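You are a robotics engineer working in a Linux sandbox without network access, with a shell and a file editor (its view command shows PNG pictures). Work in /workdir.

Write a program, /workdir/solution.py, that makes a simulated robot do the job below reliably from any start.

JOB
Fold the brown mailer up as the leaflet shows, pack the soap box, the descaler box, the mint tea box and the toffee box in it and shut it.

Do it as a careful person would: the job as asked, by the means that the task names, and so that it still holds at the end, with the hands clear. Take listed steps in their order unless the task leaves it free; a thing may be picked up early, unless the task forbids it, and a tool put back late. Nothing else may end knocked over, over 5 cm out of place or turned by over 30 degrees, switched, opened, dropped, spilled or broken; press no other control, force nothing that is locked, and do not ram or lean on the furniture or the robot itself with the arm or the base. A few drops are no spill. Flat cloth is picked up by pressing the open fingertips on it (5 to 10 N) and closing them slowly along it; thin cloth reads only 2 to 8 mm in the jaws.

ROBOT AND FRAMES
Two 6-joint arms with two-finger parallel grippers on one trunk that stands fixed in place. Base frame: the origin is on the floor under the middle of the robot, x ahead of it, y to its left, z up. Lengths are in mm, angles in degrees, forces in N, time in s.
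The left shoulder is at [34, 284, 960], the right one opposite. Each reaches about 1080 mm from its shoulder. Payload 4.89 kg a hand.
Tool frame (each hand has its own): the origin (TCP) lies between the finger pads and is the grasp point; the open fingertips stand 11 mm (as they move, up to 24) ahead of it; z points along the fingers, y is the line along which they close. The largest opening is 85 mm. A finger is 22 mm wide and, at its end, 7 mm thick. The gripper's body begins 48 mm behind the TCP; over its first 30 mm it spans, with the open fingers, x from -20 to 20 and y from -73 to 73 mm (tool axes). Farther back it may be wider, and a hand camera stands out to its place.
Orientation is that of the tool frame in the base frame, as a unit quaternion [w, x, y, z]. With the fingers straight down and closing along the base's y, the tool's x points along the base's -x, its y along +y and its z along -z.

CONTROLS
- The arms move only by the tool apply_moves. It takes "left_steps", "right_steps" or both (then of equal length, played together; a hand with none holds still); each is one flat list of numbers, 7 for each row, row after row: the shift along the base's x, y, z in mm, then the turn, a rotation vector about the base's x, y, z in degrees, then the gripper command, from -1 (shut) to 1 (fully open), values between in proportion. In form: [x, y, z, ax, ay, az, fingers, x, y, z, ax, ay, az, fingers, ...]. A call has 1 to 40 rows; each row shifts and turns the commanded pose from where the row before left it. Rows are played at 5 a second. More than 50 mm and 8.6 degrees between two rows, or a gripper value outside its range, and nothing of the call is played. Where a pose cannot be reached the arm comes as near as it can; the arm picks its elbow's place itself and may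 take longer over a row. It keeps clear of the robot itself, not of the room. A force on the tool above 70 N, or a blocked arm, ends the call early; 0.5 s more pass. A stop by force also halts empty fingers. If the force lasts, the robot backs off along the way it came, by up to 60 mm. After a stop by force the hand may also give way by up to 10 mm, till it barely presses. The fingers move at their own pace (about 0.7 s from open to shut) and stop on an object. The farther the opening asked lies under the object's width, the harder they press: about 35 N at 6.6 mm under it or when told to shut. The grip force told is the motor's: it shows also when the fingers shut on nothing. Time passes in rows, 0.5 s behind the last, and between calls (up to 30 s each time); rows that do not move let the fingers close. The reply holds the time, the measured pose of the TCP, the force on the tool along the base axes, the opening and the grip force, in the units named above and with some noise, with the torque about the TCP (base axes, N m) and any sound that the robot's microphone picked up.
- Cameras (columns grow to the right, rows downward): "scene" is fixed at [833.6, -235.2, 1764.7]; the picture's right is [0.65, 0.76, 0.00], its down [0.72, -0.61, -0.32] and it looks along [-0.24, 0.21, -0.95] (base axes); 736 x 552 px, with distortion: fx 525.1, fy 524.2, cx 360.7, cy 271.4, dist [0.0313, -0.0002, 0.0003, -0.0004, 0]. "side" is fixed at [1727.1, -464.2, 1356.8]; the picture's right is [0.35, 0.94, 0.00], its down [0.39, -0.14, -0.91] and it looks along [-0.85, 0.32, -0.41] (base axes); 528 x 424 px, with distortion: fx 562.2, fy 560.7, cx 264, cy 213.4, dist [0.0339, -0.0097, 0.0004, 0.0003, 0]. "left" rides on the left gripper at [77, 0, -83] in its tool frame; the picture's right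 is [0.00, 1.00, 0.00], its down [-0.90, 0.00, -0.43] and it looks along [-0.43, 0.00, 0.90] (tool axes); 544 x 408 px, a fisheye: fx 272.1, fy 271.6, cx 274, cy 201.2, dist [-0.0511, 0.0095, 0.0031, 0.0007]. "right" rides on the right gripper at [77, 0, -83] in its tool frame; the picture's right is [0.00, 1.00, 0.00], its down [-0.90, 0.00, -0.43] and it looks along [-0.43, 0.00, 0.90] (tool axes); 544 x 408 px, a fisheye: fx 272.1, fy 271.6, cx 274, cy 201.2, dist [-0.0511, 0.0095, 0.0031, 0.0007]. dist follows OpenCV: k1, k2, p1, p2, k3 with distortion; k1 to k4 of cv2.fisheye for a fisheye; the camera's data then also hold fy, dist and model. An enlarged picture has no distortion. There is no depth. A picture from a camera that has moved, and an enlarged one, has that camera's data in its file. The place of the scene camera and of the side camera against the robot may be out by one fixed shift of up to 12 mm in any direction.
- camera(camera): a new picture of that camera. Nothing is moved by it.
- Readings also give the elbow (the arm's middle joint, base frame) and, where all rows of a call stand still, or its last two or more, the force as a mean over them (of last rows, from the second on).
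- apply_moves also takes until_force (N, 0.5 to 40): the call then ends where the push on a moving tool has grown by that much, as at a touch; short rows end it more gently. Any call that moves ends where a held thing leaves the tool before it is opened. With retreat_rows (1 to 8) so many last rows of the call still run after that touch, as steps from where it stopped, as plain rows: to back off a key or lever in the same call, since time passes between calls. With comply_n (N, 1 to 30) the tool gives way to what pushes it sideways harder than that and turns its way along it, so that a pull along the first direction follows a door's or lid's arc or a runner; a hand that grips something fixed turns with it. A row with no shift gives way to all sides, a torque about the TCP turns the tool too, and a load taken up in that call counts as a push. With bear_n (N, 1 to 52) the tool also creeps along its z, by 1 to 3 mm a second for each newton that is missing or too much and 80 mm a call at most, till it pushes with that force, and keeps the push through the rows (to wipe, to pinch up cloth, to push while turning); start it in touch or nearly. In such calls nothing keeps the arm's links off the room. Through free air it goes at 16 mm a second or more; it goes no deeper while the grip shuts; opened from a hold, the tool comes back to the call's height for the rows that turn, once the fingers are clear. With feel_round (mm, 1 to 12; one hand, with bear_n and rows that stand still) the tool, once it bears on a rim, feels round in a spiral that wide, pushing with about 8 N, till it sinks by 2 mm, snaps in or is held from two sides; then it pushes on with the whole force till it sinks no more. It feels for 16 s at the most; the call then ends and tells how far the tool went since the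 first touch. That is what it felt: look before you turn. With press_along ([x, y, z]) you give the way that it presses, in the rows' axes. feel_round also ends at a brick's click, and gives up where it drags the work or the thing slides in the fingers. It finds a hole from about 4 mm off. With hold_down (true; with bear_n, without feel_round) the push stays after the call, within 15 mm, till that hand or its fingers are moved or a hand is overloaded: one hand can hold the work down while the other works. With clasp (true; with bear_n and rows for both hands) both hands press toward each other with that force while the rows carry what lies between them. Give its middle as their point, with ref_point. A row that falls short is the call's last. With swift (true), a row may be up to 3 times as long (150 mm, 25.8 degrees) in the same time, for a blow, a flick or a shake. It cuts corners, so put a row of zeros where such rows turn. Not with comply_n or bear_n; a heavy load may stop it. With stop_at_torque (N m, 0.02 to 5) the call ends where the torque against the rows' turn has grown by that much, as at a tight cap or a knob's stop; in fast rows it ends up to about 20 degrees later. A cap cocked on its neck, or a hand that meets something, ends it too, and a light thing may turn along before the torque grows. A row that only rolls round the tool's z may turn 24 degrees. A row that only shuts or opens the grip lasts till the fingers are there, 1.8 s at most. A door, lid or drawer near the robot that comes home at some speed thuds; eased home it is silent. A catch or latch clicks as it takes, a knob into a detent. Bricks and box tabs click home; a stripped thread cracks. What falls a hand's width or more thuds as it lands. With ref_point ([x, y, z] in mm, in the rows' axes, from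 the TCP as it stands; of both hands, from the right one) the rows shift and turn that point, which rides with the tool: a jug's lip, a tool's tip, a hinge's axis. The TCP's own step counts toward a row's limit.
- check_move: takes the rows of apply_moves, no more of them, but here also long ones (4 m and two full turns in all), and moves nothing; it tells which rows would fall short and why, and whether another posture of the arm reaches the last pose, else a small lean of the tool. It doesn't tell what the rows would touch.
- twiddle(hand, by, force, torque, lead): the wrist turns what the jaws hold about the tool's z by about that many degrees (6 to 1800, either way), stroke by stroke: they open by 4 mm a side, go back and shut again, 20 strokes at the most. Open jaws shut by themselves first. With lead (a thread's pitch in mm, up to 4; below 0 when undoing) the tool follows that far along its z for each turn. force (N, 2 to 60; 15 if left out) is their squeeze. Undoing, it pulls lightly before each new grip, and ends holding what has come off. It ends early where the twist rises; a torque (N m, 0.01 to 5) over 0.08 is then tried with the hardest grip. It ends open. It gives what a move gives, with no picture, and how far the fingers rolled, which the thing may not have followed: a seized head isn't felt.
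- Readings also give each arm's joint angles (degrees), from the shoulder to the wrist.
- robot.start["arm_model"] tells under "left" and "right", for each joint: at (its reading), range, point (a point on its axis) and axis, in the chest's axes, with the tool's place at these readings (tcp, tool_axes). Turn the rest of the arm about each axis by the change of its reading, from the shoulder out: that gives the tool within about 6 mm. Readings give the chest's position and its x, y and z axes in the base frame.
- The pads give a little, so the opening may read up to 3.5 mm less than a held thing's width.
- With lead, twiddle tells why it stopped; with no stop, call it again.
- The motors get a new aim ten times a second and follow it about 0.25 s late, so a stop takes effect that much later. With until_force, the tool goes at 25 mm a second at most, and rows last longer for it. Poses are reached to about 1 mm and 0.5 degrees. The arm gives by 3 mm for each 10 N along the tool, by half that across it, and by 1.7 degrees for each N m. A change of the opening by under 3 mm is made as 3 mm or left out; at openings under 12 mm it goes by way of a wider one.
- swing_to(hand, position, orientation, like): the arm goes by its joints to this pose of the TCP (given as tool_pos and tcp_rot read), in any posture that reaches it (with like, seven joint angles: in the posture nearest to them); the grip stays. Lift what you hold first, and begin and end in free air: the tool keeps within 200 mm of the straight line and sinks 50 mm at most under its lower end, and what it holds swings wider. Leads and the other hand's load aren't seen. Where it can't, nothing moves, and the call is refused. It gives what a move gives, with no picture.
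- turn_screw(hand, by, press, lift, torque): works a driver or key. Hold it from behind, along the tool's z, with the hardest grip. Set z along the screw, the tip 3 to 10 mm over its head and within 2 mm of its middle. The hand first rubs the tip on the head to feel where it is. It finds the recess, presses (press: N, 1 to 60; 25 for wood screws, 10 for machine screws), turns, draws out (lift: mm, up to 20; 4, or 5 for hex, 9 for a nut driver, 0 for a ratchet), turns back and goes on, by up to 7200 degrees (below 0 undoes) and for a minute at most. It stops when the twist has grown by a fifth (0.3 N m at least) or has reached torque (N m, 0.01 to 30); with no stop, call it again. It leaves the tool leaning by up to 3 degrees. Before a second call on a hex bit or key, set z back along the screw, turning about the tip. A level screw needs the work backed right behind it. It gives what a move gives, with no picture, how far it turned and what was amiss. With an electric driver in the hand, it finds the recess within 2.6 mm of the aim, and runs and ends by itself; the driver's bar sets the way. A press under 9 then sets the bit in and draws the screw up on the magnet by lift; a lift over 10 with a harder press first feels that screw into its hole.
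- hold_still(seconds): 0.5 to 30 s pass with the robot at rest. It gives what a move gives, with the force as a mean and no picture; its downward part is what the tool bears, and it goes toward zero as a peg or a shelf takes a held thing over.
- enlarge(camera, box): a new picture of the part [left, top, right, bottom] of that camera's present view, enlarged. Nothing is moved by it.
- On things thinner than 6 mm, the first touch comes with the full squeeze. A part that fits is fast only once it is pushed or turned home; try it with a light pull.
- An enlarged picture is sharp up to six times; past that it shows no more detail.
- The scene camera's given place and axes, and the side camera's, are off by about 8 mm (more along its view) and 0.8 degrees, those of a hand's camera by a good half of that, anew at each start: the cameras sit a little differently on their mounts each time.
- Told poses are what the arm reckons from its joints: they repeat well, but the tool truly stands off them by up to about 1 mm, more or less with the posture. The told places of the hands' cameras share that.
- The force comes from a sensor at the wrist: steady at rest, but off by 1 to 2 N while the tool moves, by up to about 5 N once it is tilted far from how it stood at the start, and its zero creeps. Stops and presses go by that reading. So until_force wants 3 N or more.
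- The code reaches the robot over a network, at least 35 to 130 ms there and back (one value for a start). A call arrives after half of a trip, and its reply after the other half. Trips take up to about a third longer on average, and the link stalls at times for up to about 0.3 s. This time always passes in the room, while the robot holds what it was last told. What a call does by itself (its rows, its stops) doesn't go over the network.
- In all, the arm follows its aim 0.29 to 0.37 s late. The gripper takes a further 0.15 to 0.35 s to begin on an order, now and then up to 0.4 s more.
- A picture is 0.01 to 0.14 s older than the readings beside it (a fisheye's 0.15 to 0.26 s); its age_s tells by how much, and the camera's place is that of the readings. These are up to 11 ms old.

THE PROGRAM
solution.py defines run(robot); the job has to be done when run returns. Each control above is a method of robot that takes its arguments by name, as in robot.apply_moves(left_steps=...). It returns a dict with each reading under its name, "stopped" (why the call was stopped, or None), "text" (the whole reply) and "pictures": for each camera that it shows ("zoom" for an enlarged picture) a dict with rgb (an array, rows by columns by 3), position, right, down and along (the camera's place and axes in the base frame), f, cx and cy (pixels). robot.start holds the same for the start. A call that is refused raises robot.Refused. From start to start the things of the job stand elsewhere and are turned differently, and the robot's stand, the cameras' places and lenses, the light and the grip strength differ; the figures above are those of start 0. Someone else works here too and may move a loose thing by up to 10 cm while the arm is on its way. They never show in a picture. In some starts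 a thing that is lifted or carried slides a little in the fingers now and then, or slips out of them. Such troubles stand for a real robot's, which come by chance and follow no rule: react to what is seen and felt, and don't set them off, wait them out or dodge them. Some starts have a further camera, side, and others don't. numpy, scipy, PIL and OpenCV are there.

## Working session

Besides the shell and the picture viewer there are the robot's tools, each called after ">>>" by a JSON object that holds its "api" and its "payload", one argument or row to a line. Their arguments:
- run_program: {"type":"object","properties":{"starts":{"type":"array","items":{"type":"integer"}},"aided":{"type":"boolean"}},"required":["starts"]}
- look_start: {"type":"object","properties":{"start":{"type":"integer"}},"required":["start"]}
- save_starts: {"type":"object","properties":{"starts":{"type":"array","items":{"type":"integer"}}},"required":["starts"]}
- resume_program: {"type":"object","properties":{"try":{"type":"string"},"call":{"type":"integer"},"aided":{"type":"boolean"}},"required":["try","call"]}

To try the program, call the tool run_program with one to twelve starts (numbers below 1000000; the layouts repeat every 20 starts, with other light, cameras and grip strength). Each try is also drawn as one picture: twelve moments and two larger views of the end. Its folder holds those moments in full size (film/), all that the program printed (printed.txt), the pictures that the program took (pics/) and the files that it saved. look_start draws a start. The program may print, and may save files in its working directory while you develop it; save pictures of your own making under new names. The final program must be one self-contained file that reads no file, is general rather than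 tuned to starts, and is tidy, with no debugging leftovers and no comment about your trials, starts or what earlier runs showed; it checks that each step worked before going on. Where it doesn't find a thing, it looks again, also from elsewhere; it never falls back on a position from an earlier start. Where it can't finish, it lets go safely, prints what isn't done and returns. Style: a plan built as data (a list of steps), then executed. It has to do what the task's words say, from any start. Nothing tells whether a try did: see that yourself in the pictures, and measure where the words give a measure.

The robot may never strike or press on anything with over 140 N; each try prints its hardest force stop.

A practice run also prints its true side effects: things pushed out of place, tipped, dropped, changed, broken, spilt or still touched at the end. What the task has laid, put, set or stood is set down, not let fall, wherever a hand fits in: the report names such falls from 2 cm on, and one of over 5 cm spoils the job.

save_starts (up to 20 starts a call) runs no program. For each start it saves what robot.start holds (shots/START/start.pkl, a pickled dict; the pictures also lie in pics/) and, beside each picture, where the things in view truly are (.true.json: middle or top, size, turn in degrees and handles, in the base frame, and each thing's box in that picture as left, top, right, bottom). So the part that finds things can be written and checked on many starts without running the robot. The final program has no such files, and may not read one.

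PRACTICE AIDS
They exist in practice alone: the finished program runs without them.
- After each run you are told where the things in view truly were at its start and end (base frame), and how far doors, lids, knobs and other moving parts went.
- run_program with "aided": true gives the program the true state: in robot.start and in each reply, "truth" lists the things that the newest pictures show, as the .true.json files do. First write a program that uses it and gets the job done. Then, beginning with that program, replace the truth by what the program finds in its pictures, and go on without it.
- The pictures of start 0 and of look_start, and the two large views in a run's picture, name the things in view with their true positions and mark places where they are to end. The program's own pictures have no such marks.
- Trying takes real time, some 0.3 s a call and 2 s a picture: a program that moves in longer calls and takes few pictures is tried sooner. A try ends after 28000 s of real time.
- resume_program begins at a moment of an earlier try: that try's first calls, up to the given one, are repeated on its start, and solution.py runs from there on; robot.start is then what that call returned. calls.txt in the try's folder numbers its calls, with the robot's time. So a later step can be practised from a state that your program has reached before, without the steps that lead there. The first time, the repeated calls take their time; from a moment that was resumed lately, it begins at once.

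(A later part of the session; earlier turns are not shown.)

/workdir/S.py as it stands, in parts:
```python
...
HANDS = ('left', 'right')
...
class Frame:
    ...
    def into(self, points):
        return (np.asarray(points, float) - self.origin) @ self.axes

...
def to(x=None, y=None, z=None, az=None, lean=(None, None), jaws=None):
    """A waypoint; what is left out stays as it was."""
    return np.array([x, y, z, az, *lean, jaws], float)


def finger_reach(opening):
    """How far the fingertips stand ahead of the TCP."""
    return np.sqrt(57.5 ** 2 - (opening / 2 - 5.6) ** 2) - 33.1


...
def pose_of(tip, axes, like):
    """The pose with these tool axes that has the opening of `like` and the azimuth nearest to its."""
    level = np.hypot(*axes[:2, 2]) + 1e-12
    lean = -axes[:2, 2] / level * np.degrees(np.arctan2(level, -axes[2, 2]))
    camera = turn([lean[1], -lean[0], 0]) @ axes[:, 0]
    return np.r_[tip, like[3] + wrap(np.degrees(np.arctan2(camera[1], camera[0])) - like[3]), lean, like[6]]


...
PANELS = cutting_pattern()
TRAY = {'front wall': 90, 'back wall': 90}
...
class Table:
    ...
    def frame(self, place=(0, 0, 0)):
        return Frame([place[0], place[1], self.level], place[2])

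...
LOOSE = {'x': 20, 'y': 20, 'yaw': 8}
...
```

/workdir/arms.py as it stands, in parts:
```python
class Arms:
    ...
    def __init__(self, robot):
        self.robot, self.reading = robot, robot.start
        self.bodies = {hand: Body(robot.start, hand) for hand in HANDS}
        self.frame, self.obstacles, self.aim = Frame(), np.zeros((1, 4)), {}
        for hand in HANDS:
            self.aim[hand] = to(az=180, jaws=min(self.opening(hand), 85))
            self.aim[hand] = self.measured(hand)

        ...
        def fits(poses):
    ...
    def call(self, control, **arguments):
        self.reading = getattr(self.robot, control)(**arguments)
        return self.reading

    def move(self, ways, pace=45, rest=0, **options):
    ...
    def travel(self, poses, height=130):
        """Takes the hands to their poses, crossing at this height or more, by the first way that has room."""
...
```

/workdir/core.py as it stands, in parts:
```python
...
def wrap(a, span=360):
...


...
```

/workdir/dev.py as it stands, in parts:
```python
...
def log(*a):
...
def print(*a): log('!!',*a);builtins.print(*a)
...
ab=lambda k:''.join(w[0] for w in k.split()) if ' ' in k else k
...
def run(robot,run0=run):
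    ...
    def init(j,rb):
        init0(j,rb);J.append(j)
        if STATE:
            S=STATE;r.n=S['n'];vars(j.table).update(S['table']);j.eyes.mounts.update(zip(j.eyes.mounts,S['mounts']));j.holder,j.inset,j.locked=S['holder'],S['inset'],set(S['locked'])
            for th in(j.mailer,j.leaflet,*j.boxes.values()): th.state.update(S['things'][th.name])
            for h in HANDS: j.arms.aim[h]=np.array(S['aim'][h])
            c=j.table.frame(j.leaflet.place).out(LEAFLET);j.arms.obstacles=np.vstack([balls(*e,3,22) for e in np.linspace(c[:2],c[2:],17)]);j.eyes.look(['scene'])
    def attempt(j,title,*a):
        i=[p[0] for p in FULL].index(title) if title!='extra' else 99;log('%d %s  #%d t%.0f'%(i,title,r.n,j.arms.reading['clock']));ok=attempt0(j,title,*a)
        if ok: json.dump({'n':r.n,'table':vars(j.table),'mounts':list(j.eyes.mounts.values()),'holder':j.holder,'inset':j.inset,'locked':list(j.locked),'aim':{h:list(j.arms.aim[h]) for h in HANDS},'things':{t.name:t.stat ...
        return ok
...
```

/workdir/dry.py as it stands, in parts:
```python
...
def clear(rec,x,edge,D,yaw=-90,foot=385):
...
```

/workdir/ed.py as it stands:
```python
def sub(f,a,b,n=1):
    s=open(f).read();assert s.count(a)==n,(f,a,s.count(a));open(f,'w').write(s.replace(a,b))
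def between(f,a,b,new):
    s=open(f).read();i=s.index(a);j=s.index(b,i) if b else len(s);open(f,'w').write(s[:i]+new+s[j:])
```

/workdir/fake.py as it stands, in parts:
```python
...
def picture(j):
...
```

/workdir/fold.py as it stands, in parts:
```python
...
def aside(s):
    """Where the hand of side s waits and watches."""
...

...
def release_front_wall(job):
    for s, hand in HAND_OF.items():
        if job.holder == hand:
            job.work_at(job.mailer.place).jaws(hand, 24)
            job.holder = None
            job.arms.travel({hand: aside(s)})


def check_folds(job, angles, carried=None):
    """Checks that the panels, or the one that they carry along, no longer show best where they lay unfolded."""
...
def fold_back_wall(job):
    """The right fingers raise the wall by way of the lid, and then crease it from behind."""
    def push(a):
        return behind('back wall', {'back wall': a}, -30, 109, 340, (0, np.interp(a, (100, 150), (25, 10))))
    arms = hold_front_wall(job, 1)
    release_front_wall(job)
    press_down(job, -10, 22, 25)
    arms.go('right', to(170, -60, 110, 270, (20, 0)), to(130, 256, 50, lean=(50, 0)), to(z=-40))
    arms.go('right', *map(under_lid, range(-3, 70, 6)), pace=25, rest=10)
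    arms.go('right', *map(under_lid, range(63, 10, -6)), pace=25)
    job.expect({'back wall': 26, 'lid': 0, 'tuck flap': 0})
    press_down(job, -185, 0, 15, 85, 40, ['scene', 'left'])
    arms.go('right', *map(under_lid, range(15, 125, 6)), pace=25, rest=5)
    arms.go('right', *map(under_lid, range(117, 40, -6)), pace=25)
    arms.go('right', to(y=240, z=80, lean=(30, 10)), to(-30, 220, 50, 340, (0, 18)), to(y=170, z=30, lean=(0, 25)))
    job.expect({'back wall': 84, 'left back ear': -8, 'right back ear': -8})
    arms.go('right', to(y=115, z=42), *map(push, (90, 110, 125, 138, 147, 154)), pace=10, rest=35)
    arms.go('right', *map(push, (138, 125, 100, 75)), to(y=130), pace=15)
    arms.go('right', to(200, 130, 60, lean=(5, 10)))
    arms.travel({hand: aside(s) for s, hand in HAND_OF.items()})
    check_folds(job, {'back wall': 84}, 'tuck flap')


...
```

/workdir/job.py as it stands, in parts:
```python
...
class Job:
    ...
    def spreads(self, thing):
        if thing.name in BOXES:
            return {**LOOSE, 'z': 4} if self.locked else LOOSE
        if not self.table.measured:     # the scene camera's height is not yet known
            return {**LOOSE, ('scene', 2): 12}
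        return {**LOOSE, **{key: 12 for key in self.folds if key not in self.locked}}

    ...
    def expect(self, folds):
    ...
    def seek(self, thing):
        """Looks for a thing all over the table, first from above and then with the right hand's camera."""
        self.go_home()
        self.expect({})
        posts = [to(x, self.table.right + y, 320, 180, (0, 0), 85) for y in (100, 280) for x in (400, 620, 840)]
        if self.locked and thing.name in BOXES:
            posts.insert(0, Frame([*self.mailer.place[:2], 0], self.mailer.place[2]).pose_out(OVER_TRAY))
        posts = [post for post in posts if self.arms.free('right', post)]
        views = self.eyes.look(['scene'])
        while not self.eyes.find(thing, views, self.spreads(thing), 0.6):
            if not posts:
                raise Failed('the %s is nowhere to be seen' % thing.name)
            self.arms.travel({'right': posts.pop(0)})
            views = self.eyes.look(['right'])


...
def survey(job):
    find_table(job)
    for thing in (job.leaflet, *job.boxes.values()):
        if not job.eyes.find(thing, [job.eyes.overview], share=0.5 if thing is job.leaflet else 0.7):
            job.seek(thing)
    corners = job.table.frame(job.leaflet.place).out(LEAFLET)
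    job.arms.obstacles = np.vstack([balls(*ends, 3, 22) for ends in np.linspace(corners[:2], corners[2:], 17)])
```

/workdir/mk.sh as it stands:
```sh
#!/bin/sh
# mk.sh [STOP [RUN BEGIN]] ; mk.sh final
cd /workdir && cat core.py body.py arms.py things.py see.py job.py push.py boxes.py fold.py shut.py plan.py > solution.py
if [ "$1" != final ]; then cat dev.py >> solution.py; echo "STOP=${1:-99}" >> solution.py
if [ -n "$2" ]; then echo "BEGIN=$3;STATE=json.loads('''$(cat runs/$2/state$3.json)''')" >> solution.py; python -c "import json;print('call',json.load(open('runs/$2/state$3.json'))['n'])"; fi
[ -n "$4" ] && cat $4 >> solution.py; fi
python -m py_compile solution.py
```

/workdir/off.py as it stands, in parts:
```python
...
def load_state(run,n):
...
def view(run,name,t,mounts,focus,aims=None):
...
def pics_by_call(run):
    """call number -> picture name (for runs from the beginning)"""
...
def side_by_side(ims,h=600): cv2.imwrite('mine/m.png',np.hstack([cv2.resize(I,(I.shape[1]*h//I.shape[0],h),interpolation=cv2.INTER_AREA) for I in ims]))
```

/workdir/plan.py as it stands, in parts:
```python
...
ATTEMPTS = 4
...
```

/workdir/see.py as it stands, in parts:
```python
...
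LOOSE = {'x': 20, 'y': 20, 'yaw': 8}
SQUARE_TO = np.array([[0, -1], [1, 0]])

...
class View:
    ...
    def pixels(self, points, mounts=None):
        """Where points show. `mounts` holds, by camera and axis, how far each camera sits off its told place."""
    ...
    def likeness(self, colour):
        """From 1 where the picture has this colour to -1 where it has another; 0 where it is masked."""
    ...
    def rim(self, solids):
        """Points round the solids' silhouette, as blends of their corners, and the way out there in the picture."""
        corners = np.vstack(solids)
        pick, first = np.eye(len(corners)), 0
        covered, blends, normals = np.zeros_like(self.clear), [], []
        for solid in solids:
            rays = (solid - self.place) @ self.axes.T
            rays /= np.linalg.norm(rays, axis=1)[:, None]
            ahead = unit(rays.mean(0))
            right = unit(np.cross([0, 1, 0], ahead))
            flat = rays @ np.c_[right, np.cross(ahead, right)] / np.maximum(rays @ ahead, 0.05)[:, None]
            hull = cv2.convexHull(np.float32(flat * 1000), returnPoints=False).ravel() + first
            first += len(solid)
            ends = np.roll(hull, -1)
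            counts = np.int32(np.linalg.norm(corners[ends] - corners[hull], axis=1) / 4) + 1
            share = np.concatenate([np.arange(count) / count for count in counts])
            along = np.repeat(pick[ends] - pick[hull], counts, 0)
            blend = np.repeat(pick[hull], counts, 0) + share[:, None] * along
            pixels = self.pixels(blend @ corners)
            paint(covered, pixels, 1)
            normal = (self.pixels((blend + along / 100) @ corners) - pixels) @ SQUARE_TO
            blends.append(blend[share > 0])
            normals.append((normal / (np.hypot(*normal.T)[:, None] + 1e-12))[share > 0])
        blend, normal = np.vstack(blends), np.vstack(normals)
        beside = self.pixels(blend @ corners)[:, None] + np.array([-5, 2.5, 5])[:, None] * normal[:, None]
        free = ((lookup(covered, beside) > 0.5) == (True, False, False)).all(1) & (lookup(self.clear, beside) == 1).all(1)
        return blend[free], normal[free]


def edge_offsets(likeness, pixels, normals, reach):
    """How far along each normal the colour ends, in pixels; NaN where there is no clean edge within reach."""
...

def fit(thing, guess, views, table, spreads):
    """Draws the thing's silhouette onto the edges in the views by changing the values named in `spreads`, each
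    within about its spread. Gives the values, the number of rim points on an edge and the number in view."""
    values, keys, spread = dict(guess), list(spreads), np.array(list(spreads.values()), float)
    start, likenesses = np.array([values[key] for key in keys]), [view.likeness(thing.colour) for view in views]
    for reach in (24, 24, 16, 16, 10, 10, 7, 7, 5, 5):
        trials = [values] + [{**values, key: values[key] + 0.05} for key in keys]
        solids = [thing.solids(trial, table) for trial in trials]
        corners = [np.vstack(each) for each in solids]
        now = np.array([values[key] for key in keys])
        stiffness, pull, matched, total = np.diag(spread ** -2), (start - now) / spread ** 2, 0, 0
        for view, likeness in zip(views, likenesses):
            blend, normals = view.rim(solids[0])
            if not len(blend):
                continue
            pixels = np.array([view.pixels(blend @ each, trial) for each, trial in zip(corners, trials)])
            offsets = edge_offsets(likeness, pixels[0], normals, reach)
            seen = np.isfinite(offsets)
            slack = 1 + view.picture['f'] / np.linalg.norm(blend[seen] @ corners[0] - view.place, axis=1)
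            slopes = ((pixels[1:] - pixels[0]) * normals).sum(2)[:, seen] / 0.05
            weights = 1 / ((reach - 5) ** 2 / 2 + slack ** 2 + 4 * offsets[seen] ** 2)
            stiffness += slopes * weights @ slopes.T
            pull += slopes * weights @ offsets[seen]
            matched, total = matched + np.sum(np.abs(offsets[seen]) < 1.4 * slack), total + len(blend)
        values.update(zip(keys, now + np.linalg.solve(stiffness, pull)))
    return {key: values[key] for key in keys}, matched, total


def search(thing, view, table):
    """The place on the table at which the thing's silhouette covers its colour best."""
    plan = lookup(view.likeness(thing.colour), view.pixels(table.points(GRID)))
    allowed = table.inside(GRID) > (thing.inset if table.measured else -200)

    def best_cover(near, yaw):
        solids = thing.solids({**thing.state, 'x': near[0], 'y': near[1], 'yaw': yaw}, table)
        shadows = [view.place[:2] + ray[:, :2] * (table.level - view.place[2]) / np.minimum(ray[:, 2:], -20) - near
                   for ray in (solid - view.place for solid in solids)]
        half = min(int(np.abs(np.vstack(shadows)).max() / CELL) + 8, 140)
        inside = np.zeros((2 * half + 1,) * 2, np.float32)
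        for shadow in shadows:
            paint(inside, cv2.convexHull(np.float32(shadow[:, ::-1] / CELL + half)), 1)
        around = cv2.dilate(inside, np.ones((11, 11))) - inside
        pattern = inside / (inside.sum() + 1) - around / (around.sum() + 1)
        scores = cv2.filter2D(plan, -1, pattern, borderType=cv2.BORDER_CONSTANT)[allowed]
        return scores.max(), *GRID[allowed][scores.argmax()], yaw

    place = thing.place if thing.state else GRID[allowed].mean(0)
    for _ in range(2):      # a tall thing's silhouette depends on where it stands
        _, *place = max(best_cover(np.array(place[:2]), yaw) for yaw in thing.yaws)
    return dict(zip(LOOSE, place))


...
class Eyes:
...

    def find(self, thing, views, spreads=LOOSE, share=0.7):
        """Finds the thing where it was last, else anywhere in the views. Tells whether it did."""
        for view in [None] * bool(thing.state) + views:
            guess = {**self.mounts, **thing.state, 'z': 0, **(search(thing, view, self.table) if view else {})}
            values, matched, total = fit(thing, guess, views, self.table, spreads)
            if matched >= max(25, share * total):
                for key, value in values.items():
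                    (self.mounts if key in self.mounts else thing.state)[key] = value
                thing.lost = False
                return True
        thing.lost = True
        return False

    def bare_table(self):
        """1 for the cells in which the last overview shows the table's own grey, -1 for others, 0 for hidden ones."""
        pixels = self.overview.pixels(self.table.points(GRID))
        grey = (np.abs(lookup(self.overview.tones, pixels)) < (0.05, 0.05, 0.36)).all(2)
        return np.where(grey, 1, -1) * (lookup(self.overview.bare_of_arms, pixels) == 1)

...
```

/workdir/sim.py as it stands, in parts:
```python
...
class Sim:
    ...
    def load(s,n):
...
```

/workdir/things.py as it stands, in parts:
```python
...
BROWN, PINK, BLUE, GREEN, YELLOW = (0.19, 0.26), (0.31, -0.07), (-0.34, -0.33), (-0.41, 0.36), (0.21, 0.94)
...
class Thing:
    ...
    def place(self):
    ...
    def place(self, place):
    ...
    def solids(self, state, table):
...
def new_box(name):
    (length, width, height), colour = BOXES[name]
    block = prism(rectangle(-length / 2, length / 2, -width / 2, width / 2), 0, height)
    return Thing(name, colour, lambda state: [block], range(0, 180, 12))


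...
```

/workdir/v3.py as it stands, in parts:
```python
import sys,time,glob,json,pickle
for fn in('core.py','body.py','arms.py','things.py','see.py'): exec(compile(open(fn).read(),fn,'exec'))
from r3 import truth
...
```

```bash
cd /workdir && python - <<'EOF'
from ed import *
sub('dev.py',"j.holder,j.inset,j.locked=S['holder'],S['inset'],set(S['locked'])","j.holder,j.inset,j.locked=S['holder'],S['inset'],set(S['locked']);j.folds=S.get('folds') or {k:(90 if k in j.locked else 0 if k in('lid','tuck flap') and abs(v)<9 else v) for k,v in S['things']['mailer'].items() if k in PANELS}")
sub('dev.py',"'holder':j.holder,","'holder':j.holder,'folds':j.folds,")
EOF
./mk.sh final; cp solution.py S.py
cat > looks.py <<'EOF'
"""mailer looks of logged runs, rebuilt offline"""
from off import *
CAM=np.array([[0,1,0],[-0.902,0,-0.431],[-0.431,0,0.902]])
def hand_pose(run,name,jaws=0):
    p=json.load(open('runs/%s/pics/%s.json'%(run,name)));A=np.array([p[k] for k in('right','down','along')]).T@CAM
    tcp=p['position']-A@[77,0,-83];return pose_of(tcp+A[:,2]*finger_reach(jaws),A,to(az=180,jaws=jaws))
AFTER={8:{'front wall':84,'left front ear':-8,'right front ear':-8},9:{'back wall':85,'lid':0,'tuck flap':0,'left back ear':-8,'right back ear':-8},
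 10:{'left back ear':83,'left front ear':86,'back wall':80},11:{'right back ear':85,'right front ear':86,'back wall':79},12:{'right outer wall':46},13:{'left outer wall':46},
 14:{**{'left '+k:90 for k in('outer wall','wall top','inner wall','front ear','back ear')},**TRAY},15:{'right '+k:90 for k in('outer wall','wall top','inner wall','front ear','back ear')},
 20:{'right lid wing':94},21:{'left lid wing':94},22:{'lid':-14,'tuck flap':65}}
def looks(run):
    L=[];step=0;seen=set()
    for l in open('runs/%s/log.txt'%run):
        m=re.match(r'(\d+) ',l)
        if m: step=int(m[1])
        if l.startswith('!!') and step>=8 and not 16<=step<=19: break
        m=re.match(r' +#(\d+) mailer (\w+) (\d+)/(\d+) \(([^)]*)\) err\(([^)]*)\)(.*)',l)
        if m and step>=8 and m[2]=='slr' and 'tilt' not in m[7] and m[1] not in seen:
            seen.add(m[1]);p,e=[np.array(m[i].split(),float) for i in(5,6)];L.append(dict(step=step,n=int(m[1]),true=p-e,err=e,share=int(m[3])/int(m[4]),end=False))
        if l.startswith('   es') and L: L[-1]['end']=True
        if 'click' in l or ' feel' in l and step in(14,15): L.append(None)
    P=pics_by_call(run);locked=False;last=None
    for k in L:
        if k is None: locked=True;continue
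        if k['step']!=last: locked=False;last=k['step']
        st,t,mounts,m=load_state(run,k['step']);folds={}
        for s in sorted(AFTER):
            if s<k['step'] or s==k['step'] and(k['end'] or locked and s in(14,15)): folds.update(AFTER[s])
        names=[P[k['n']+d] for d in(-2,-1,0)];aims={h:hand_pose(run,n) for h,n in zip(HANDS,names[1:])}
        tips=[t.frame(k['true']).into(a[:3]) for a in aims.values()];k['held']=any(abs(p[1]+59)<8 and abs(p[2]-34)<10 for p in tips)
        if k['held']: folds['front wall']=90
        m.state={**folds,**dict(zip(LOOSE,k['true']))};lock={q for s in(14,15) for q in AFTER[s] if folds.get(('left' if s==14 else 'right')+' wall top')}
        k.update(run=run,table=t,mounts=mounts,mailer=m,folds=folds,locked=lock,views=lambda names=names,t=t,mounts=mounts,k=k,aims=aims:[view(run,n,t,mounts,k['true'][:2],aims) for n in names]);yield k
RUNS=[d.split('/')[-1] for d in sorted(glob.glob('runs/036_*'))]
if __name__=='__main__':
    for r in RUNS: print(r,len(list(looks(r))),end='; ')
EOF
python looks.py; grep -n 'mailer' runs/036_start45/log.txt | sed -n '18,40p' | cut -c1-140; awk '/^14 /{p=1} /^17 /{p=0} p' runs/036_start49/log.txt | cut -c1-130
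```

```text
036_start41 34; 036_start42 34; 036_start43 9; 036_start45 15; 036_start48 9; 036_start49 25; 036_start50 34; 036_start54 34; 036_start55 34; 036_start56 34; 036_start58 34; 036_start59 9; 57:   #185 mailer slr 140/170 (596 -203 -91) err(-1.5 2.7 -0.6)
58:   #192 mailer sl 241/304 (597 -205 -90) err(-1.7 1.8 0.0) tilt13 fw=96/85 bw=14/26 tf=7/0
60:   #198 mailer sl 188/192 (598 -206 -90) err(0.1 0.6 0.4)
61:   #210 mailer slr 368/372 (596 -206 -90) err(0.6 0.8 -0.3)
64:   #215 mailer slr 355/359 (596 -206 -90) err(0.6 0.9 -0.2)
65:   #220 mailer slr 406/412 (596 -206 -90) err(0.5 0.8 -0.3)
66:   #226 mailer slr 372/374 (596 -207 -90) err(0.9 1.0 0.7)
67:   #239 mailer slr 287/288 (596 -207 -90) err(1.0 1.5 -0.3) bw=74/79 lid=14/0
71:   #248 mailer slr 125/249 (607 -208 -87) err(12.3 0.4 4.0) fw=78/89 bw=97/79
72:   #248 mailer slr 160/248 (596 -195 -90) err(0.6 12.6 0.7) bw=71/79 lid=19/0
73:   #248 mailer slr 4/109 (328 190 -75) err(-267.3 398.4 16.2)
74:   #248 mailer slr 11/456 (495 -46 37) err(-100.2 161.5 -52.2)
75:!! Trying to fold the right ears in: the mailer is not to be seen as expected
77:   #255 mailer s 265/275 (600 -206 -89) err(4.8 2.1 1.9) lid=7/0
78:   #260 mailer slr 279/288 (596 -207 -90) err(0.9 1.3 0.6) bw=72/79 lid=17/0
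79:   #265 mailer slr 292/313 (595 -208 -91) err(0.1 -0.0 0.4) lfe=78/86 bw=71/79 lid=17/0
80:   #271 mailer slr 243/298 (596 -209 -90) err(0.7 -2.1 -0.3) bw=68/78 lid=14/0
81:   #284 mailer slr 201/202 (594 -206 -91) err(-0.6 0.7 0.1)
85:   #295 mailer slr 206/207 (594 -206 -91) err(-1.0 0.6 -0.0)
88:   #304 mailer slr 263/278 (595 -207 -91) err(1.2 0.8 0.3) bw=63/77 lid=31/0
89:   #315 mailer slr 181/308 (596 -208 -91) err(1.0 -0.3 0.1) bw=82/76 lid=6/0
90:   #315 mailer slr 180/308 (596 -208 -91) err(1.1 -0.3 0.1) bw=82/76 lid=6/0
91:   #315 mailer slr 0/390 (554 -179 109) err(-40.5 29.4 19.9) bw=84/76
14 roll the left inner wall over and lock it  #250 t441
   #261 feel l 67.0 open 0.0
   #268 mailer slr 210/229 (598 -205 -91) err(0.6 0.0 0.4) lid=-7/1 tf=7/0
15 roll the right inner wall over and lock it  #268 t481
   #277 mailer slr 213/249 (596 -205 -90) err(-0.3 0.1 0.9) lid=-8/1 tf=7/0
   #282 mailer slr 338/367 (594 -135 -90) err(-0.5 -0.0 0.6) lid=-8/1 tf=7/0
   #293 <heard: click, click>
   #293 feel r 65.4 open 0.0
   #300 mailer slr 361/411 (596 -135 -90) err(0.9 0.5 0.6)
16 pack the soap box  #300 t536
   #306 soap b r 62/62 (401 -162 67) err(1.5 -1.0 0.2) z=1.7/0.2
   #309 soap b r 50/50 (401 -162 67) err(0.8 -1.3 0.1) z=0.1/0.2
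   #316 mailer sr 267/349 (601 -128 -95) err(0.8 -0.4 0.4)
   #316 soap b r 13/13 (482 -104 -90) err(-0.5 -0.6 -0.4) z=34.9/35.2
   #318 feel r 17.4 open 68.0
   #324 soap b r 62/62 (631 -88 -95) err(0.3 -0.2 0.3) z=2.7/3.2
```

```bash
cd /workdir && python - <<'EOF'
from ed import *
sub('see.py',"def fit(thing, guess, views, table, spreads):","def fit(thing, guess, views, table, spreads, reaches=REACHES):")
sub('see.py',"    for reach in (24, 24, 16, 16, 10, 10, 7, 7, 5, 5):","    for reach in reaches:")
sub('see.py',"SQUARE_TO =","REACHES = 24, 24, 16, 16, 10, 10, 7, 7, 5, 5    # how far off edges are sought in each round of a fit, in pixels\nSQUARE_TO =")
EOF
./mk.sh final; cp solution.py S.py
cat > b1.py <<'EOF'
import os;os.environ['OMP_NUM_THREADS']=os.environ['OPENBLAS_NUM_THREADS']='1'
from looks import *
import pickle,multiprocessing as mp
cv2.setNumThreads(1)
def one(run):
    out=[];rng=np.random.default_rng(1)
    for k in looks(run):
        vs=k['views']();m=k['mailer'];free=[q for q in k['folds'] if q not in k['locked']];res={}
        d1=rng.normal(size=3)*(2,2,.7);d2=rng.normal(size=3)*(9,9,3)
        SP={'old':{**LOOSE,**dict.fromkeys(free,12)},'rig':LOOSE,'bw':{**LOOSE,**{q:2 for q in free if q in('back wall',)}},'all1':{**LOOSE,**dict.fromkeys(free,1.)}}
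        for name,sp,d,re_ in(('old','old',d1,REACHES),('rig','rig',d1,REACHES),('bw','bw',d1,REACHES),('bwN','bw',d1,REACHES[4:]),('all1','all1',d1,REACHES),('all1N','all1',d1,REACHES[4:]),('bwF','bw',d2,REACHES),('bwNF','bw',d2,REACHES[4:])):
            g={**k['mounts'],**m.state,**dict(zip(LOOSE,k['true']+d))};v,a,b=fit(m,g,vs,k['table'],SP[sp],re_)
            res[name]=[*(np.array([v[q] for q in LOOSE])-k['true']),a/b]
        out.append((run,k['step'],k['n'],res))
    return out
if __name__=='__main__':
    R=sum(mp.Pool(2).map(one,RUNS,1),[]);pickle.dump(R,open('/tmp/b1.pkl','wb'))
    for name in R[0][3]:
        A=np.array([r[3][name] for r in R if r[1]>=10]);print('%-6s rms'%name,np.sqrt((A[:,:3]**2).mean(0)).round(1),'max',np.abs(A[:,:3]).max(0).round(1),'share',np.percentile(A[:,3],[0,2,10,50]).round(2))
EOF
time python b1.py
```

```text
old    rms [1.4 1.  0.5] max [6.8 3.9 1.4] share [0.61 0.65 0.91 0.98]
rig    rms [1.9 1.2 0.7] max [7.  4.4 2.3] share [0.29 0.36 0.75 0.93]
bw     rms [1.5 1.2 0.6] max [7.  4.6 2.3] share [0.29 0.52 0.78 0.97]
bwN    rms [1.1 1.2 0.6] max [5.7 4.5 1.6] share [0.29 0.4  0.78 0.97]
all1   rms [1.4 1.1 0.5] max [7.1 4.2 2.1] share [0.26 0.36 0.89 0.98]
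all1N  rms [1.1 1.1 0.5] max [6.4 4.5 1.2] share [0.26 0.4  0.89 0.98]
bwF    rms [1.5 2.3 0.6] max [ 7.  26.8  2.3] share [0.28 0.44 0.78 0.97]
bwNF   rms [4.5 3.8 0.9] max [23.7 19.6  7.3] share [0.1  0.2  0.36 0.94]
real	4m43.935s
user	9m16.958s
sys	0m0.696s
```

```bash
cd /workdir && python - <<'EOF'
import pickle,numpy as np
R=pickle.load(open('/tmp/b1.pkl','rb'))
for r in R:
    a=r[3]['all1N'];o=r[3]['old']
    if r[1]>=9 and(a[3]<.8 or max(map(abs,a[:2]))>3.2): print(r[0][-2:],r[1],r[2],np.round(a,2),np.round(o,2))
EOF
```

```text
41 14 347 [-0.19 -2.75  0.77  0.32] [-0.07 -1.63  0.87  0.62]
42 14 277 [ 0.34 -4.49 -0.67  0.72] [ 0.23 -0.46 -0.53  0.64]
49 13 250 [-0.03 -4.08  0.82  0.97] [-0.23 -3.88  0.77  0.97]
49 14 268 [ 0.06 -2.36  0.21  0.29] [-0.49 -3.38  0.75  0.73]
49 15 277 [ 6.39 -0.02 -0.51  0.67] [6.84 0.32 0.64 0.79]
49 15 282 [ 0.14 -0.08  0.27  0.56] [-0.04 -0.01  0.19  0.92]
49 20 392 [ 0.99 -0.26 -0.87  0.71] [ 0.94 -0.22 -0.84  0.71]
49 20 397 [ 0.34 -0.31 -0.77  0.67] [ 0.29 -0.29 -0.77  0.67]
50 14 277 [ 0.26 -1.93  0.24  0.6 ] [0.05 1.76 0.36 0.64]
54 14 283 [ 0.03 -0.39  0.17  0.42] [-0.58  1.33  0.57  0.77]
54 15 292 [4.24 0.68 0.73 0.87] [4.21 0.67 0.73 0.87]
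54 20 427 [ 3.21  0.05 -1.17  0.65] [ 6.21 -0.49  0.56  0.82]
54 21 445 [-0.09 -1.36 -1.03  0.57] [-0.39 -1.34 -0.75  0.95]
55 14 259 [-0.72 -1.12  0.36  0.26] [-0.57 -2.19 -0.09  0.65]
56 14 285 [ 0.28 -3.68 -0.26  0.34] [ 1.09 -0.6   0.16  0.78]
58 14 285 [-0.6  -3.32 -0.6   0.58] [-0.7  -0.52 -0.45  0.61]
```

```bash
cd /workdir && python - <<'EOF'
from ed import *
sub('looks.py',"if 'click' in l or ' feel' in l and step in(14,15): L.append(None)","if ' feel' in l and step in(14,15): L.append(step)")
sub('looks.py',"if k is None: locked=True;continue","if type(k) is int: locked=True;last=k;continue")
EOF
awk '/^15 /{p=1} /^23 /{p=0} p' runs/036_start54/log.txt | grep -v 'soap\|desc\|mint\|toff' | cut -c1-130; python mon.py 1 1632 runs/036_start54/o427_mail.jpg runs/036_start54/o445_mail.jpg 2>&1 | tail -1; cat mon.py
```

```text
15 roll the right inner wall over and lock it  #283 t511
   #292 mailer slr 220/240 (593 -206 -90) err(-0.5 0.8 0.4) tf=5/0
   #297 mailer slr 334/341 (595 -136 -90) err(0.2 0.5 -0.0)
   #308 <heard: click, click>
   #308 feel r 66.6 open 0.0
   #315 mailer slr 530/538 (596 -137 -90) err(1.1 -0.7 0.0)
   #331 mailer sr 424/446 (596 -137 -90) err(1.1 -1.4 -0.1)
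   #333 feel r 11.1 open 68.0
   #352 mailer sr 434/453 (596 -137 -90) err(1.2 -1.3 -0.1)
   #354 feel r 20.0 open 70.0
   #373 mailer sr 415/435 (596 -138 -90) err(1.2 -1.1 -0.1)
   #375 feel r 12.0 open 68.4
   #394 mailer sr 446/462 (596 -138 -90) err(1.2 -1.1 -0.1)
   #396 feel r 12.9 open 66.0
20 bend the lid's right wing  #402 t716
   #407 mailer slr 555/569 (596 -139 -90) err(0.6 -1.2 0.2)
   #412 mailer slr 647/659 (595 -138 -90) err(0.3 -0.5 0.2)
   #418 mailer slr 530/546 (596 -139 -90) err(0.7 -0.7 0.3)
   #427 mailer slr 407/435 (596 -139 -90) err(-0.1 -0.5 0.5)
   es rlw 0.98/0.09 true 93.8
21 bend the lid's left wing  #427 t756
   #436 mailer slr 379/502 (602 -138 -89) err(6.0 -0.7 -0.3)
   #445 mailer slr 408/429 (595 -138 -89) err(-0.7 -1.2 -0.4)
   es llw 1.00/0.04 true 94.8
22 bend the tuck flap  #445 t793
   #454 mailer slr 365/390 (596 -138 -89) err(0.2 -1.1 0.0)
   #462 mailer slr 457/491 (595 -138 -89) err(-1.3 -0.9 -0.5)
   es tf 0.95/0.06 true 66.0
['o427_mail.jpg', 'o445_mail.jpg']
import sys,glob
from PIL import Image
fs=sum([sorted(glob.glob(a)) for a in sys.argv[3:]],[]);cols=int(sys.argv[1]);w=int(sys.argv[2])
ims=[Image.open(f).convert('RGB') for f in fs];h=w*ims[0].size[1]//ims[0].size[0]
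im=Image.new('RGB',(cols*w,h*(-(-len(fs)//cols))))
for i,I in enumerate(ims):
    k=min(w/I.size[0],h/I.size[1]);im.paste(I.resize((int(I.size[0]*k),int(I.size[1]*k)),Image.LANCZOS),(i%cols*w,i//cols*h))
im.save('mine/m.png');print([f.split('/')[-1] for f in fs])
```

View /workdir/mine/m.png

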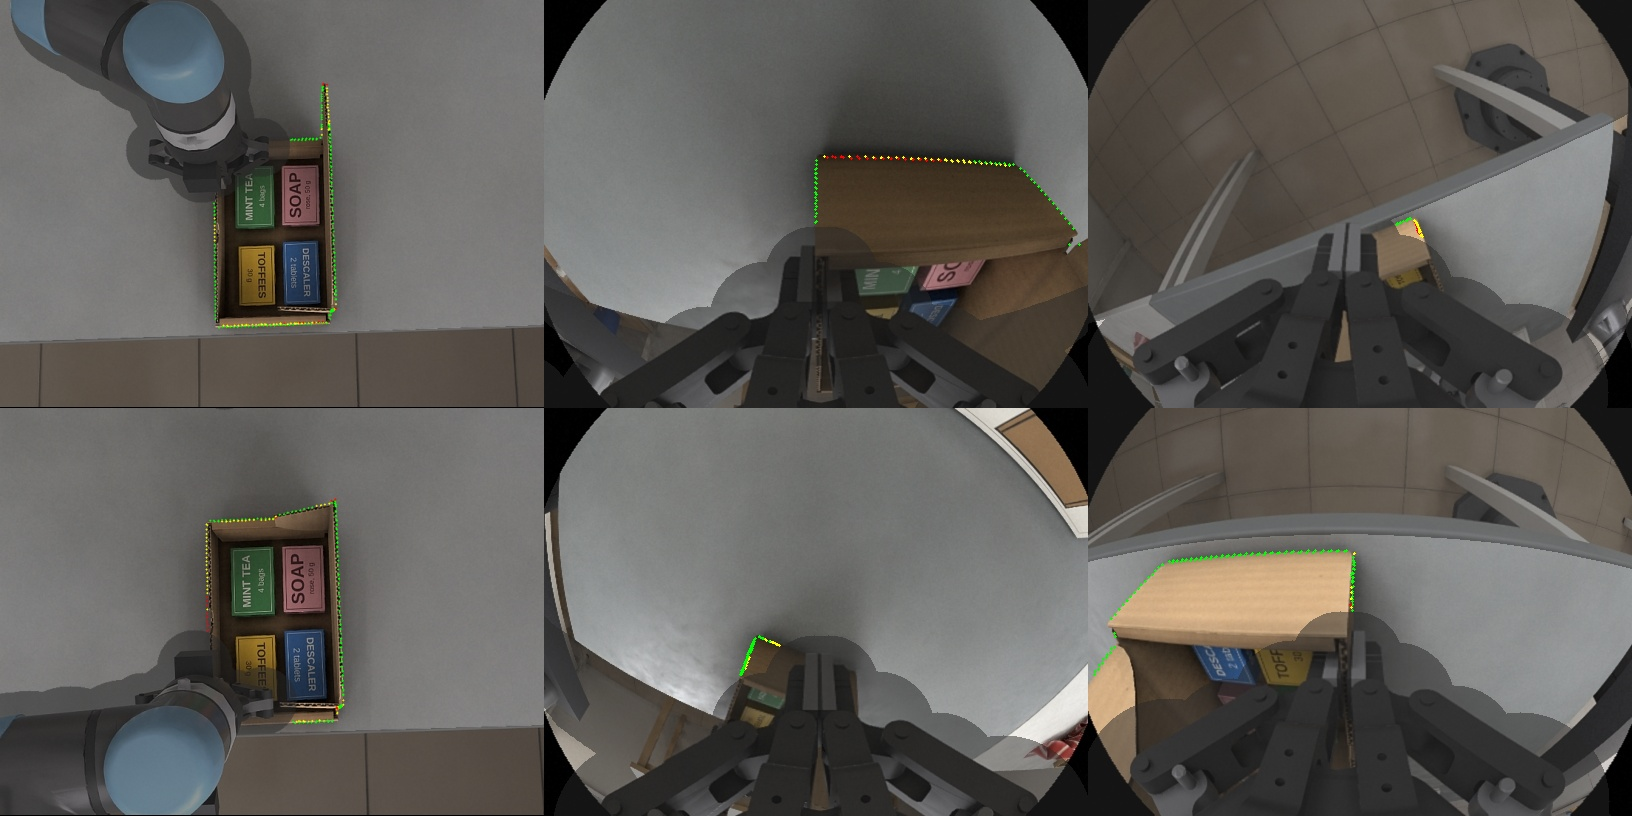

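```bash
cd /workdir && cat > b2.py <<'EOF'
from looks import *
import sys
ims=[]
for run,n in(('036_start54',436),('036_start45',248)):
    k=[k for k in looks(run) if k['n']==n][0];v=k['views']()[0];m=k['mailer']
    so=m.solids(m.state,k['table']);p=v.pixels(np.vstack(so));x0,y0=np.int32(p.min(0)-25);x1,y1=np.int32(p.max(0)+25);print(v.clear.shape,v.picture['f'])
    b,nn=v.rim(so);q=v.pixels(b@np.vstack(so));L=v.likeness(BROWN);o=edge_offsets(L,q,nn,24)
    I=np.ascontiguousarray(v.picture['rgb'][...,::-1]);J=np.repeat(np.uint8(L*127+128)[...,None],3,2);J=cv2.resize(J,None,fx=2,fy=2,interpolation=0)
    for a,d,e in zip(q,nn,o):
        a=a*2+.5
        if np.isfinite(e): cv2.line(J,tuple(np.int32(a).tolist()),tuple(np.int32(a+2*e*d).tolist()),(0,200,0),1)
        cv2.circle(J,tuple(np.int32(a).tolist()),1,(0,0,255),-1)
    ims+=[I[y0:y1,x0:x1],J[2*y0:2*y1,2*x0:2*x1]]
side_by_side(ims,640)
EOF
python b2.py
```

```text
(550, 736) 1221.4
(550, 736) 1178.5
```

View /workdir/mine/m.png

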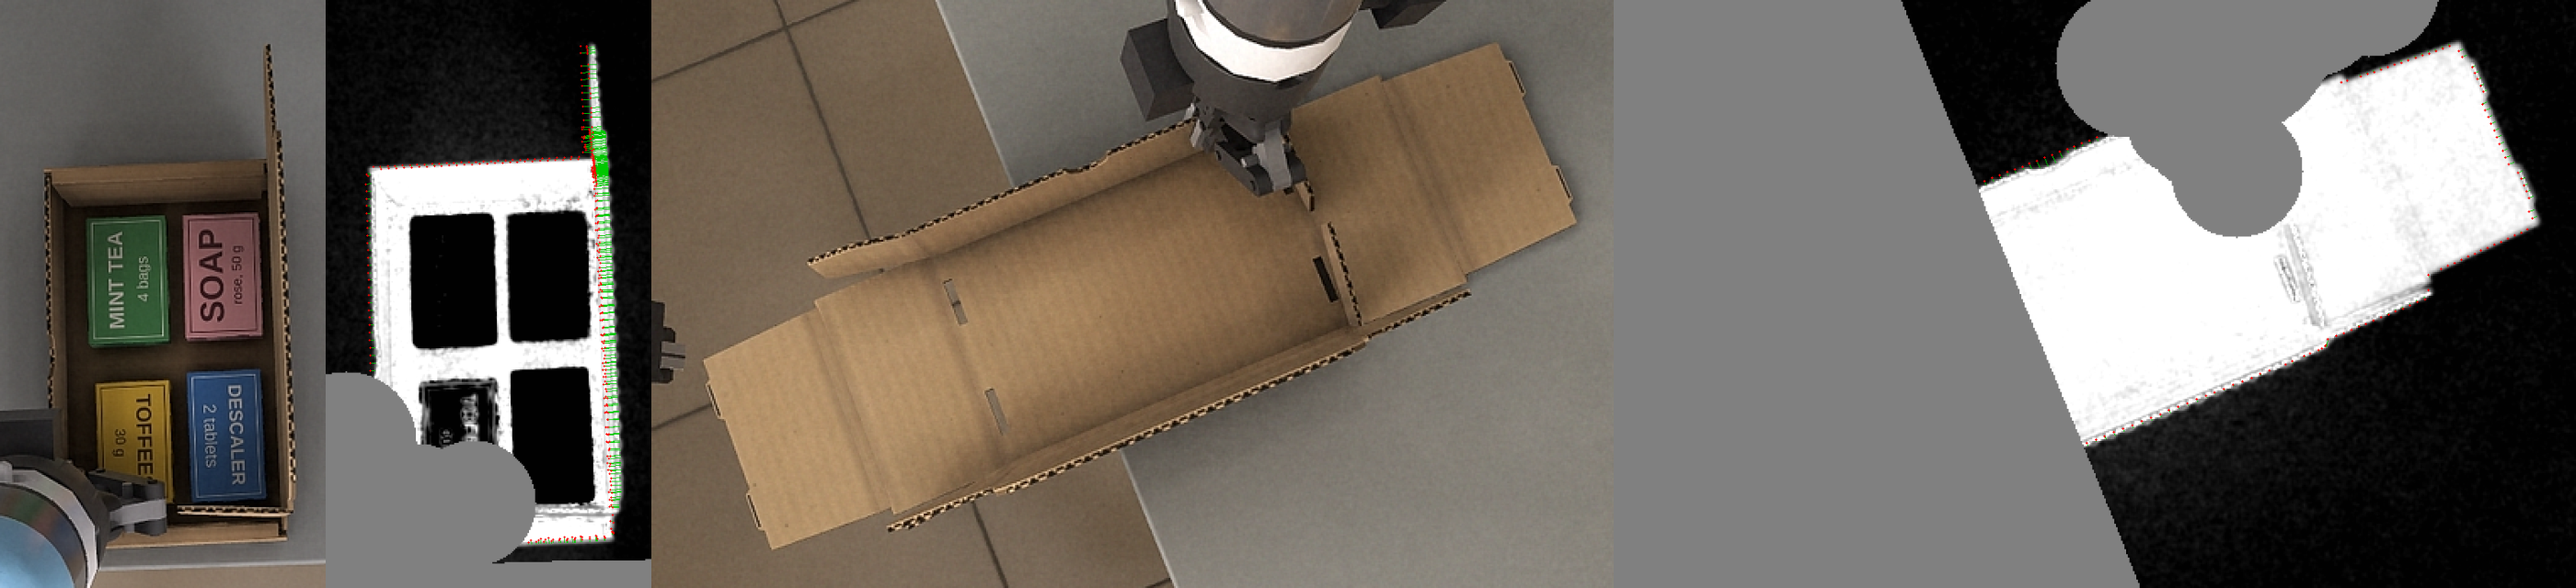

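```bash
cd /workdir && python - <<'EOF'
from ed import *
sub('see.py',"""        return blend[free], normal[free]
""","""        spacing = 4 * self.picture['f'] / np.linalg.norm(corners - self.place, axis=1).mean()
        distinct = np.unique(np.round(beside[free, 1] / spacing), axis=0, return_index=True)[1]
        return blend[free][distinct], normal[free][distinct]
""")
s=open('b1.py').read()
i=s.index("        SP=");j=s.index("            g={")
s=s[:i]+"""        sof=lambda a,b:{**LOOSE,**{q:(a if q in('back wall','lid','front wall') else b) for q in free}}
        SP={'old':sof(12,12),'all1':sof(1.,1.),'a3':sof(3,1),'a05':sof(1,.3)}
        for name,sp,d,re_ in(('old','old',d1,REACHES),('all1','all1',d1,REACHES),('all1N','all1',d1,REACHES[4:]),('a3','a3',d1,REACHES),('all1F','all1',d2,REACHES)):
"""+s[j:]
open('b1.py','w').write(s)
EOF
./mk.sh final; cp solution.py S.py; time python b1.py
cat > b3.py <<'EOF'
import pickle,numpy as np,sys
R=pickle.load(open('/tmp/b1.pkl','rb'));A,B=sys.argv[1:3]
for r in R:
    a=r[3][A];o=r[3][B]
    if r[1]>=9 and(a[3]<.8 or max(map(abs,a[:2]))>3.2): print(r[0][-2:],r[1],r[2],np.round(a,2),np.round(o,2))
EOF
python b3.py all1 old
```

```text
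old    rms [1.2 0.9 0.5] max [3.8 3.4 1.3] share [0.61 0.86 0.92 0.98]
all1   rms [1.2 0.9 0.5] max [7.  4.  2.1] share [0.6  0.66 0.9  0.98]
all1N  rms [0.9 0.9 0.5] max [3.3 4.  2.6] share [0.51 0.62 0.89 0.98]
a3     rms [1.3 0.9 0.5] max [7.5 3.9 1.2] share [0.6  0.73 0.92 0.98]
all1F  rms [1.3 0.9 0.5] max [7.4 4.  1.9] share [0.59 0.66 0.9  0.98]
45 9 185 [-1.75  2.23 -0.12  0.78] [-1.98  2.44 -0.19  0.82]
49 13 250 [-0.03 -3.97  0.82  0.97] [-0.42 -3.44  0.69  0.98]
49 14 268 [ 5.91 -0.32 -0.11  0.69] [ 0.42 -0.25  0.74  0.91]
49 15 277 [ 6.97  0.13 -0.35  0.66] [0.82 0.21 0.03 0.84]
49 15 282 [ 5.27 -0.81 -2.08  0.64] [ 0.58 -0.05  0.34  0.92]
49 20 392 [ 1.33 -0.96 -0.86  0.71] [ 1.26 -0.99 -0.84  0.73]
49 20 397 [ 0.82 -0.89 -0.76  0.61] [ 0.76 -0.84 -0.76  0.61]
54 14 283 [4.13 0.58 0.25 0.73] [0.61 0.59 0.36 0.96]
54 15 297 [ 1.85  1.16 -0.09  0.6 ] [0.7  1.18 0.02 0.99]
54 20 427 [ 1.64 -0.14 -0.19  0.67] [ 0.25 -0.03  1.05  0.95]
54 21 436 [ 0.5  -0.57 -1.12  0.75] [ 0.47 -0.57 -1.1   0.75]
54 22 454 [ 1.34 -1.41  0.15  0.61] [ 0.69 -0.92  0.2   0.93]
real	3m8.674s
user	6m11.035s
sys	0m0.467s
```

```bash
cd /workdir && python - <<'EOF'
from ed import *
between('see.py',"    def find(self, thing, views","    def bare_table",'''    def find(self, thing, views, spreads=LOOSE, share=0.6):
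        """Finds the thing near its last place, else anywhere in the views. Tells whether that share of its rim fits."""
        best, nearby = (0, {}), [(None, REACHES), (None, REACHES[4:])] if thing.state else []
        for view, reaches in nearby + [(view, REACHES) for view in views]:
            if best[0] >= max(share, 0.8 if view else 0.9):
                break
            guess = {**self.mounts, **thing.state, 'z': 0, **(search(thing, view, self.table) if view else {})}
            values, matched, total = fit(thing, guess, views, self.table, spreads, reaches)
            best = max(best, (matched / max(total, 33) - (0.1 if view else 0), values), key=lambda each: each[0])
        thing.lost = best[0] < share
        for key, value in ({} if thing.lost else best[1]).items():
            (self.mounts if key in self.mounts else thing.state)[key] = value
        return not thing.lost

''')
sub('see.py',"""    for _ in range(2):      # a tall thing's silhouette depends on where it stands
        _, *place = max(best_cover(np.array(place[:2]), yaw) for yaw in thing.yaws)""","""    yaws = [yaw for yaw in thing.yaws if not thing.state or abs(wrap(yaw - place[2])) <= 90]
    for _ in range(2):      # a tall thing's silhouette depends on where it stands
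        _, *place = max(best_cover(np.array(place[:2]), yaw) for yaw in yaws)""")
sub('things.py',"lambda state: [block], range(0, 180, 12))","lambda state: [block], range(-180, 180, 12))")
sub('job.py',"self.spreads(thing), 0.6):","self.spreads(thing), 0.55):")
sub('job.py',"share=0.5 if thing is job.leaflet else 0.7)","share=0.4 if thing is job.leaflet else 0.6)")
sub('job.py',"{key: 12 for key in self.folds if key not in self.locked}","{key: 8 for key in self.folds if key not in self.locked}")
sub('fold.py',"range(63, 10, -6)","range(63, 26, -6)")
sub('fold.py',"range(15, 125, 6)","range(27, 125, 6)")
sub('fold.py',"""    arms.travel({hand: aside(s)})
    check_folds(job, {'%s %s ear'""","""    arms.travel({hand: aside(s)})
    job.expect({'back wall': 79})
    check_folds(job, {'%s %s ear'""")
sub('arms.py',"        self.reading = getattr(self.robot, control)(**arguments)\n","        self.reading = getattr(self.robot, control)(**arguments)\n        self.clicks += sum(line.count('click') for line in re.findall('heard:.*', self.reading['text']))\n")
sub('arms.py',"self.robot, self.reading = robot, robot.start","self.robot, self.reading, self.clicks = robot, robot.start, 0")
EOF
cat > x_c.py <<'EOF'
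TRACE_CAMS=[];ATTEMPTS=1
TRACE_TXT=lambda T:' '.join('%s=%.0f'%(ab(k)[1:],T[k]['now']) for k in T if k.startswith('left') and 'now' in T[k] and 'wing' not in k)+' bw=%.0f'%T['back wall']['now']
TRACE_CAMS=['left']
EOF
cat x_trace.py >> x_c.py; ./mk.sh 15 036_start49 14 x_c.py; grep -h -B1 -A1 'feel [lr] 6[3-9]' runs/036_*/log.txt runs/031_*/log.txt | grep 'feel\|click' | tr -d '\n' | sed 's/ open 0.0//g; s/heard: //g; s/   #/ /g' | cut -c1-1500; cat v3.py
```

```text
call 250
 340 <click, click> 340 feel l 66.2 372 <click, click> 372 feel r 65.8 540 feel l 63.7 270 feel l 66.5 271 <click, click> 302 <click, click> 302 feel r 65.7 470 feel l 63.3 261 feel l 67.0 293 <click, click> 293 feel r 65.4 270 feel l 66.8 271 <click, click> 304 feel r 65.4 472 feel l 63.6 509 feel l 63.3 276 <click, click> 276 feel l 66.9 308 <click, click> 308 feel r 66.6 476 feel l 63.6 252 <click, click> 252 feel l 65.4 284 <click, click> 284 feel r 65.5 452 feel l 63.1 278 <click, click> 278 feel l 67.4 310 <click, click> 310 feel r 65.7 478 feel l 64.1 278 <click, click> 278 feel l 65.4 310 <click, click> 310 feel r 65.9 285 <click, click> 285 feel l 65.0 326 feel l 63.7 358 <click, click> 358 feel r 65.8 278 <click, click> 278 feel l 65.8 310 <click, click> 310 feel r 65.6 480 feel l 63.3 265 feel l 66.2 297 <click, click> 297 feel r 65.7 460 feel l 63.6
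import sys,time,glob,json,pickle
for fn in('core.py','body.py','arms.py','things.py','see.py'): exec(compile(open(fn).read(),fn,'exec'))
from r3 import truth
TB=json.load(open('tables.json'))
class R:
    def __init__(s,n): s.start=pickle.load(open(f'shots/{n}/start.pkl','rb'))
    def hold_still(s,**k): return s.start
    def camera(s,camera): return s.start
for n in eval(sys.argv[1]):
    T=truth(n);a=Arms(R(n));t=Table();e=Eyes(a,t);v=e.look(['scene']);m=new_mailer();ok=e.find(m,v,{**LOOSE,('scene',2):12},share=.6)
    if not ok: print(n,'NO MAILER');continue
    e.measure_table(m);d=m.place[:2]-T['brown mailer']['centre'][:2];o='%2d T(%d %d)'%(n,*(np.array([t.near,t.right])-d-TB[str(n%20)]-np.subtract(T['brown mailer']['centre'],truth(n%20)['brown mailer']['centre'])[:2]))
    v=e.look(['scene'])
    for th in [new_mailer(),new_leaflet()]+[new_box(k) for k in BOXES]:
        val,m,tot=fit(th,{**e.mounts,**search(th,v[0],t)},v,t,LOOSE);th.state.update(val);q=T[th.name.replace('mailer','brown mailer')];d=th.place-np.r_[q['centre'][:2],q['yaw']];d[2]=wrap(d[2],180)
        if th.name=='mailer': d0=d
        d=d-d0
        hid=lookup(v[0].bare_of_arms,v[0].pixels(np.array([[q['centre']]])))[0,0]<1
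        if np.abs(d).max()>9 or m<.85*tot: o+=' %s(%d %d %d)%.2f%s'%(th.name[:2],*d,m/max(tot,1),' hidden'*int(hid))
    print(o)
```

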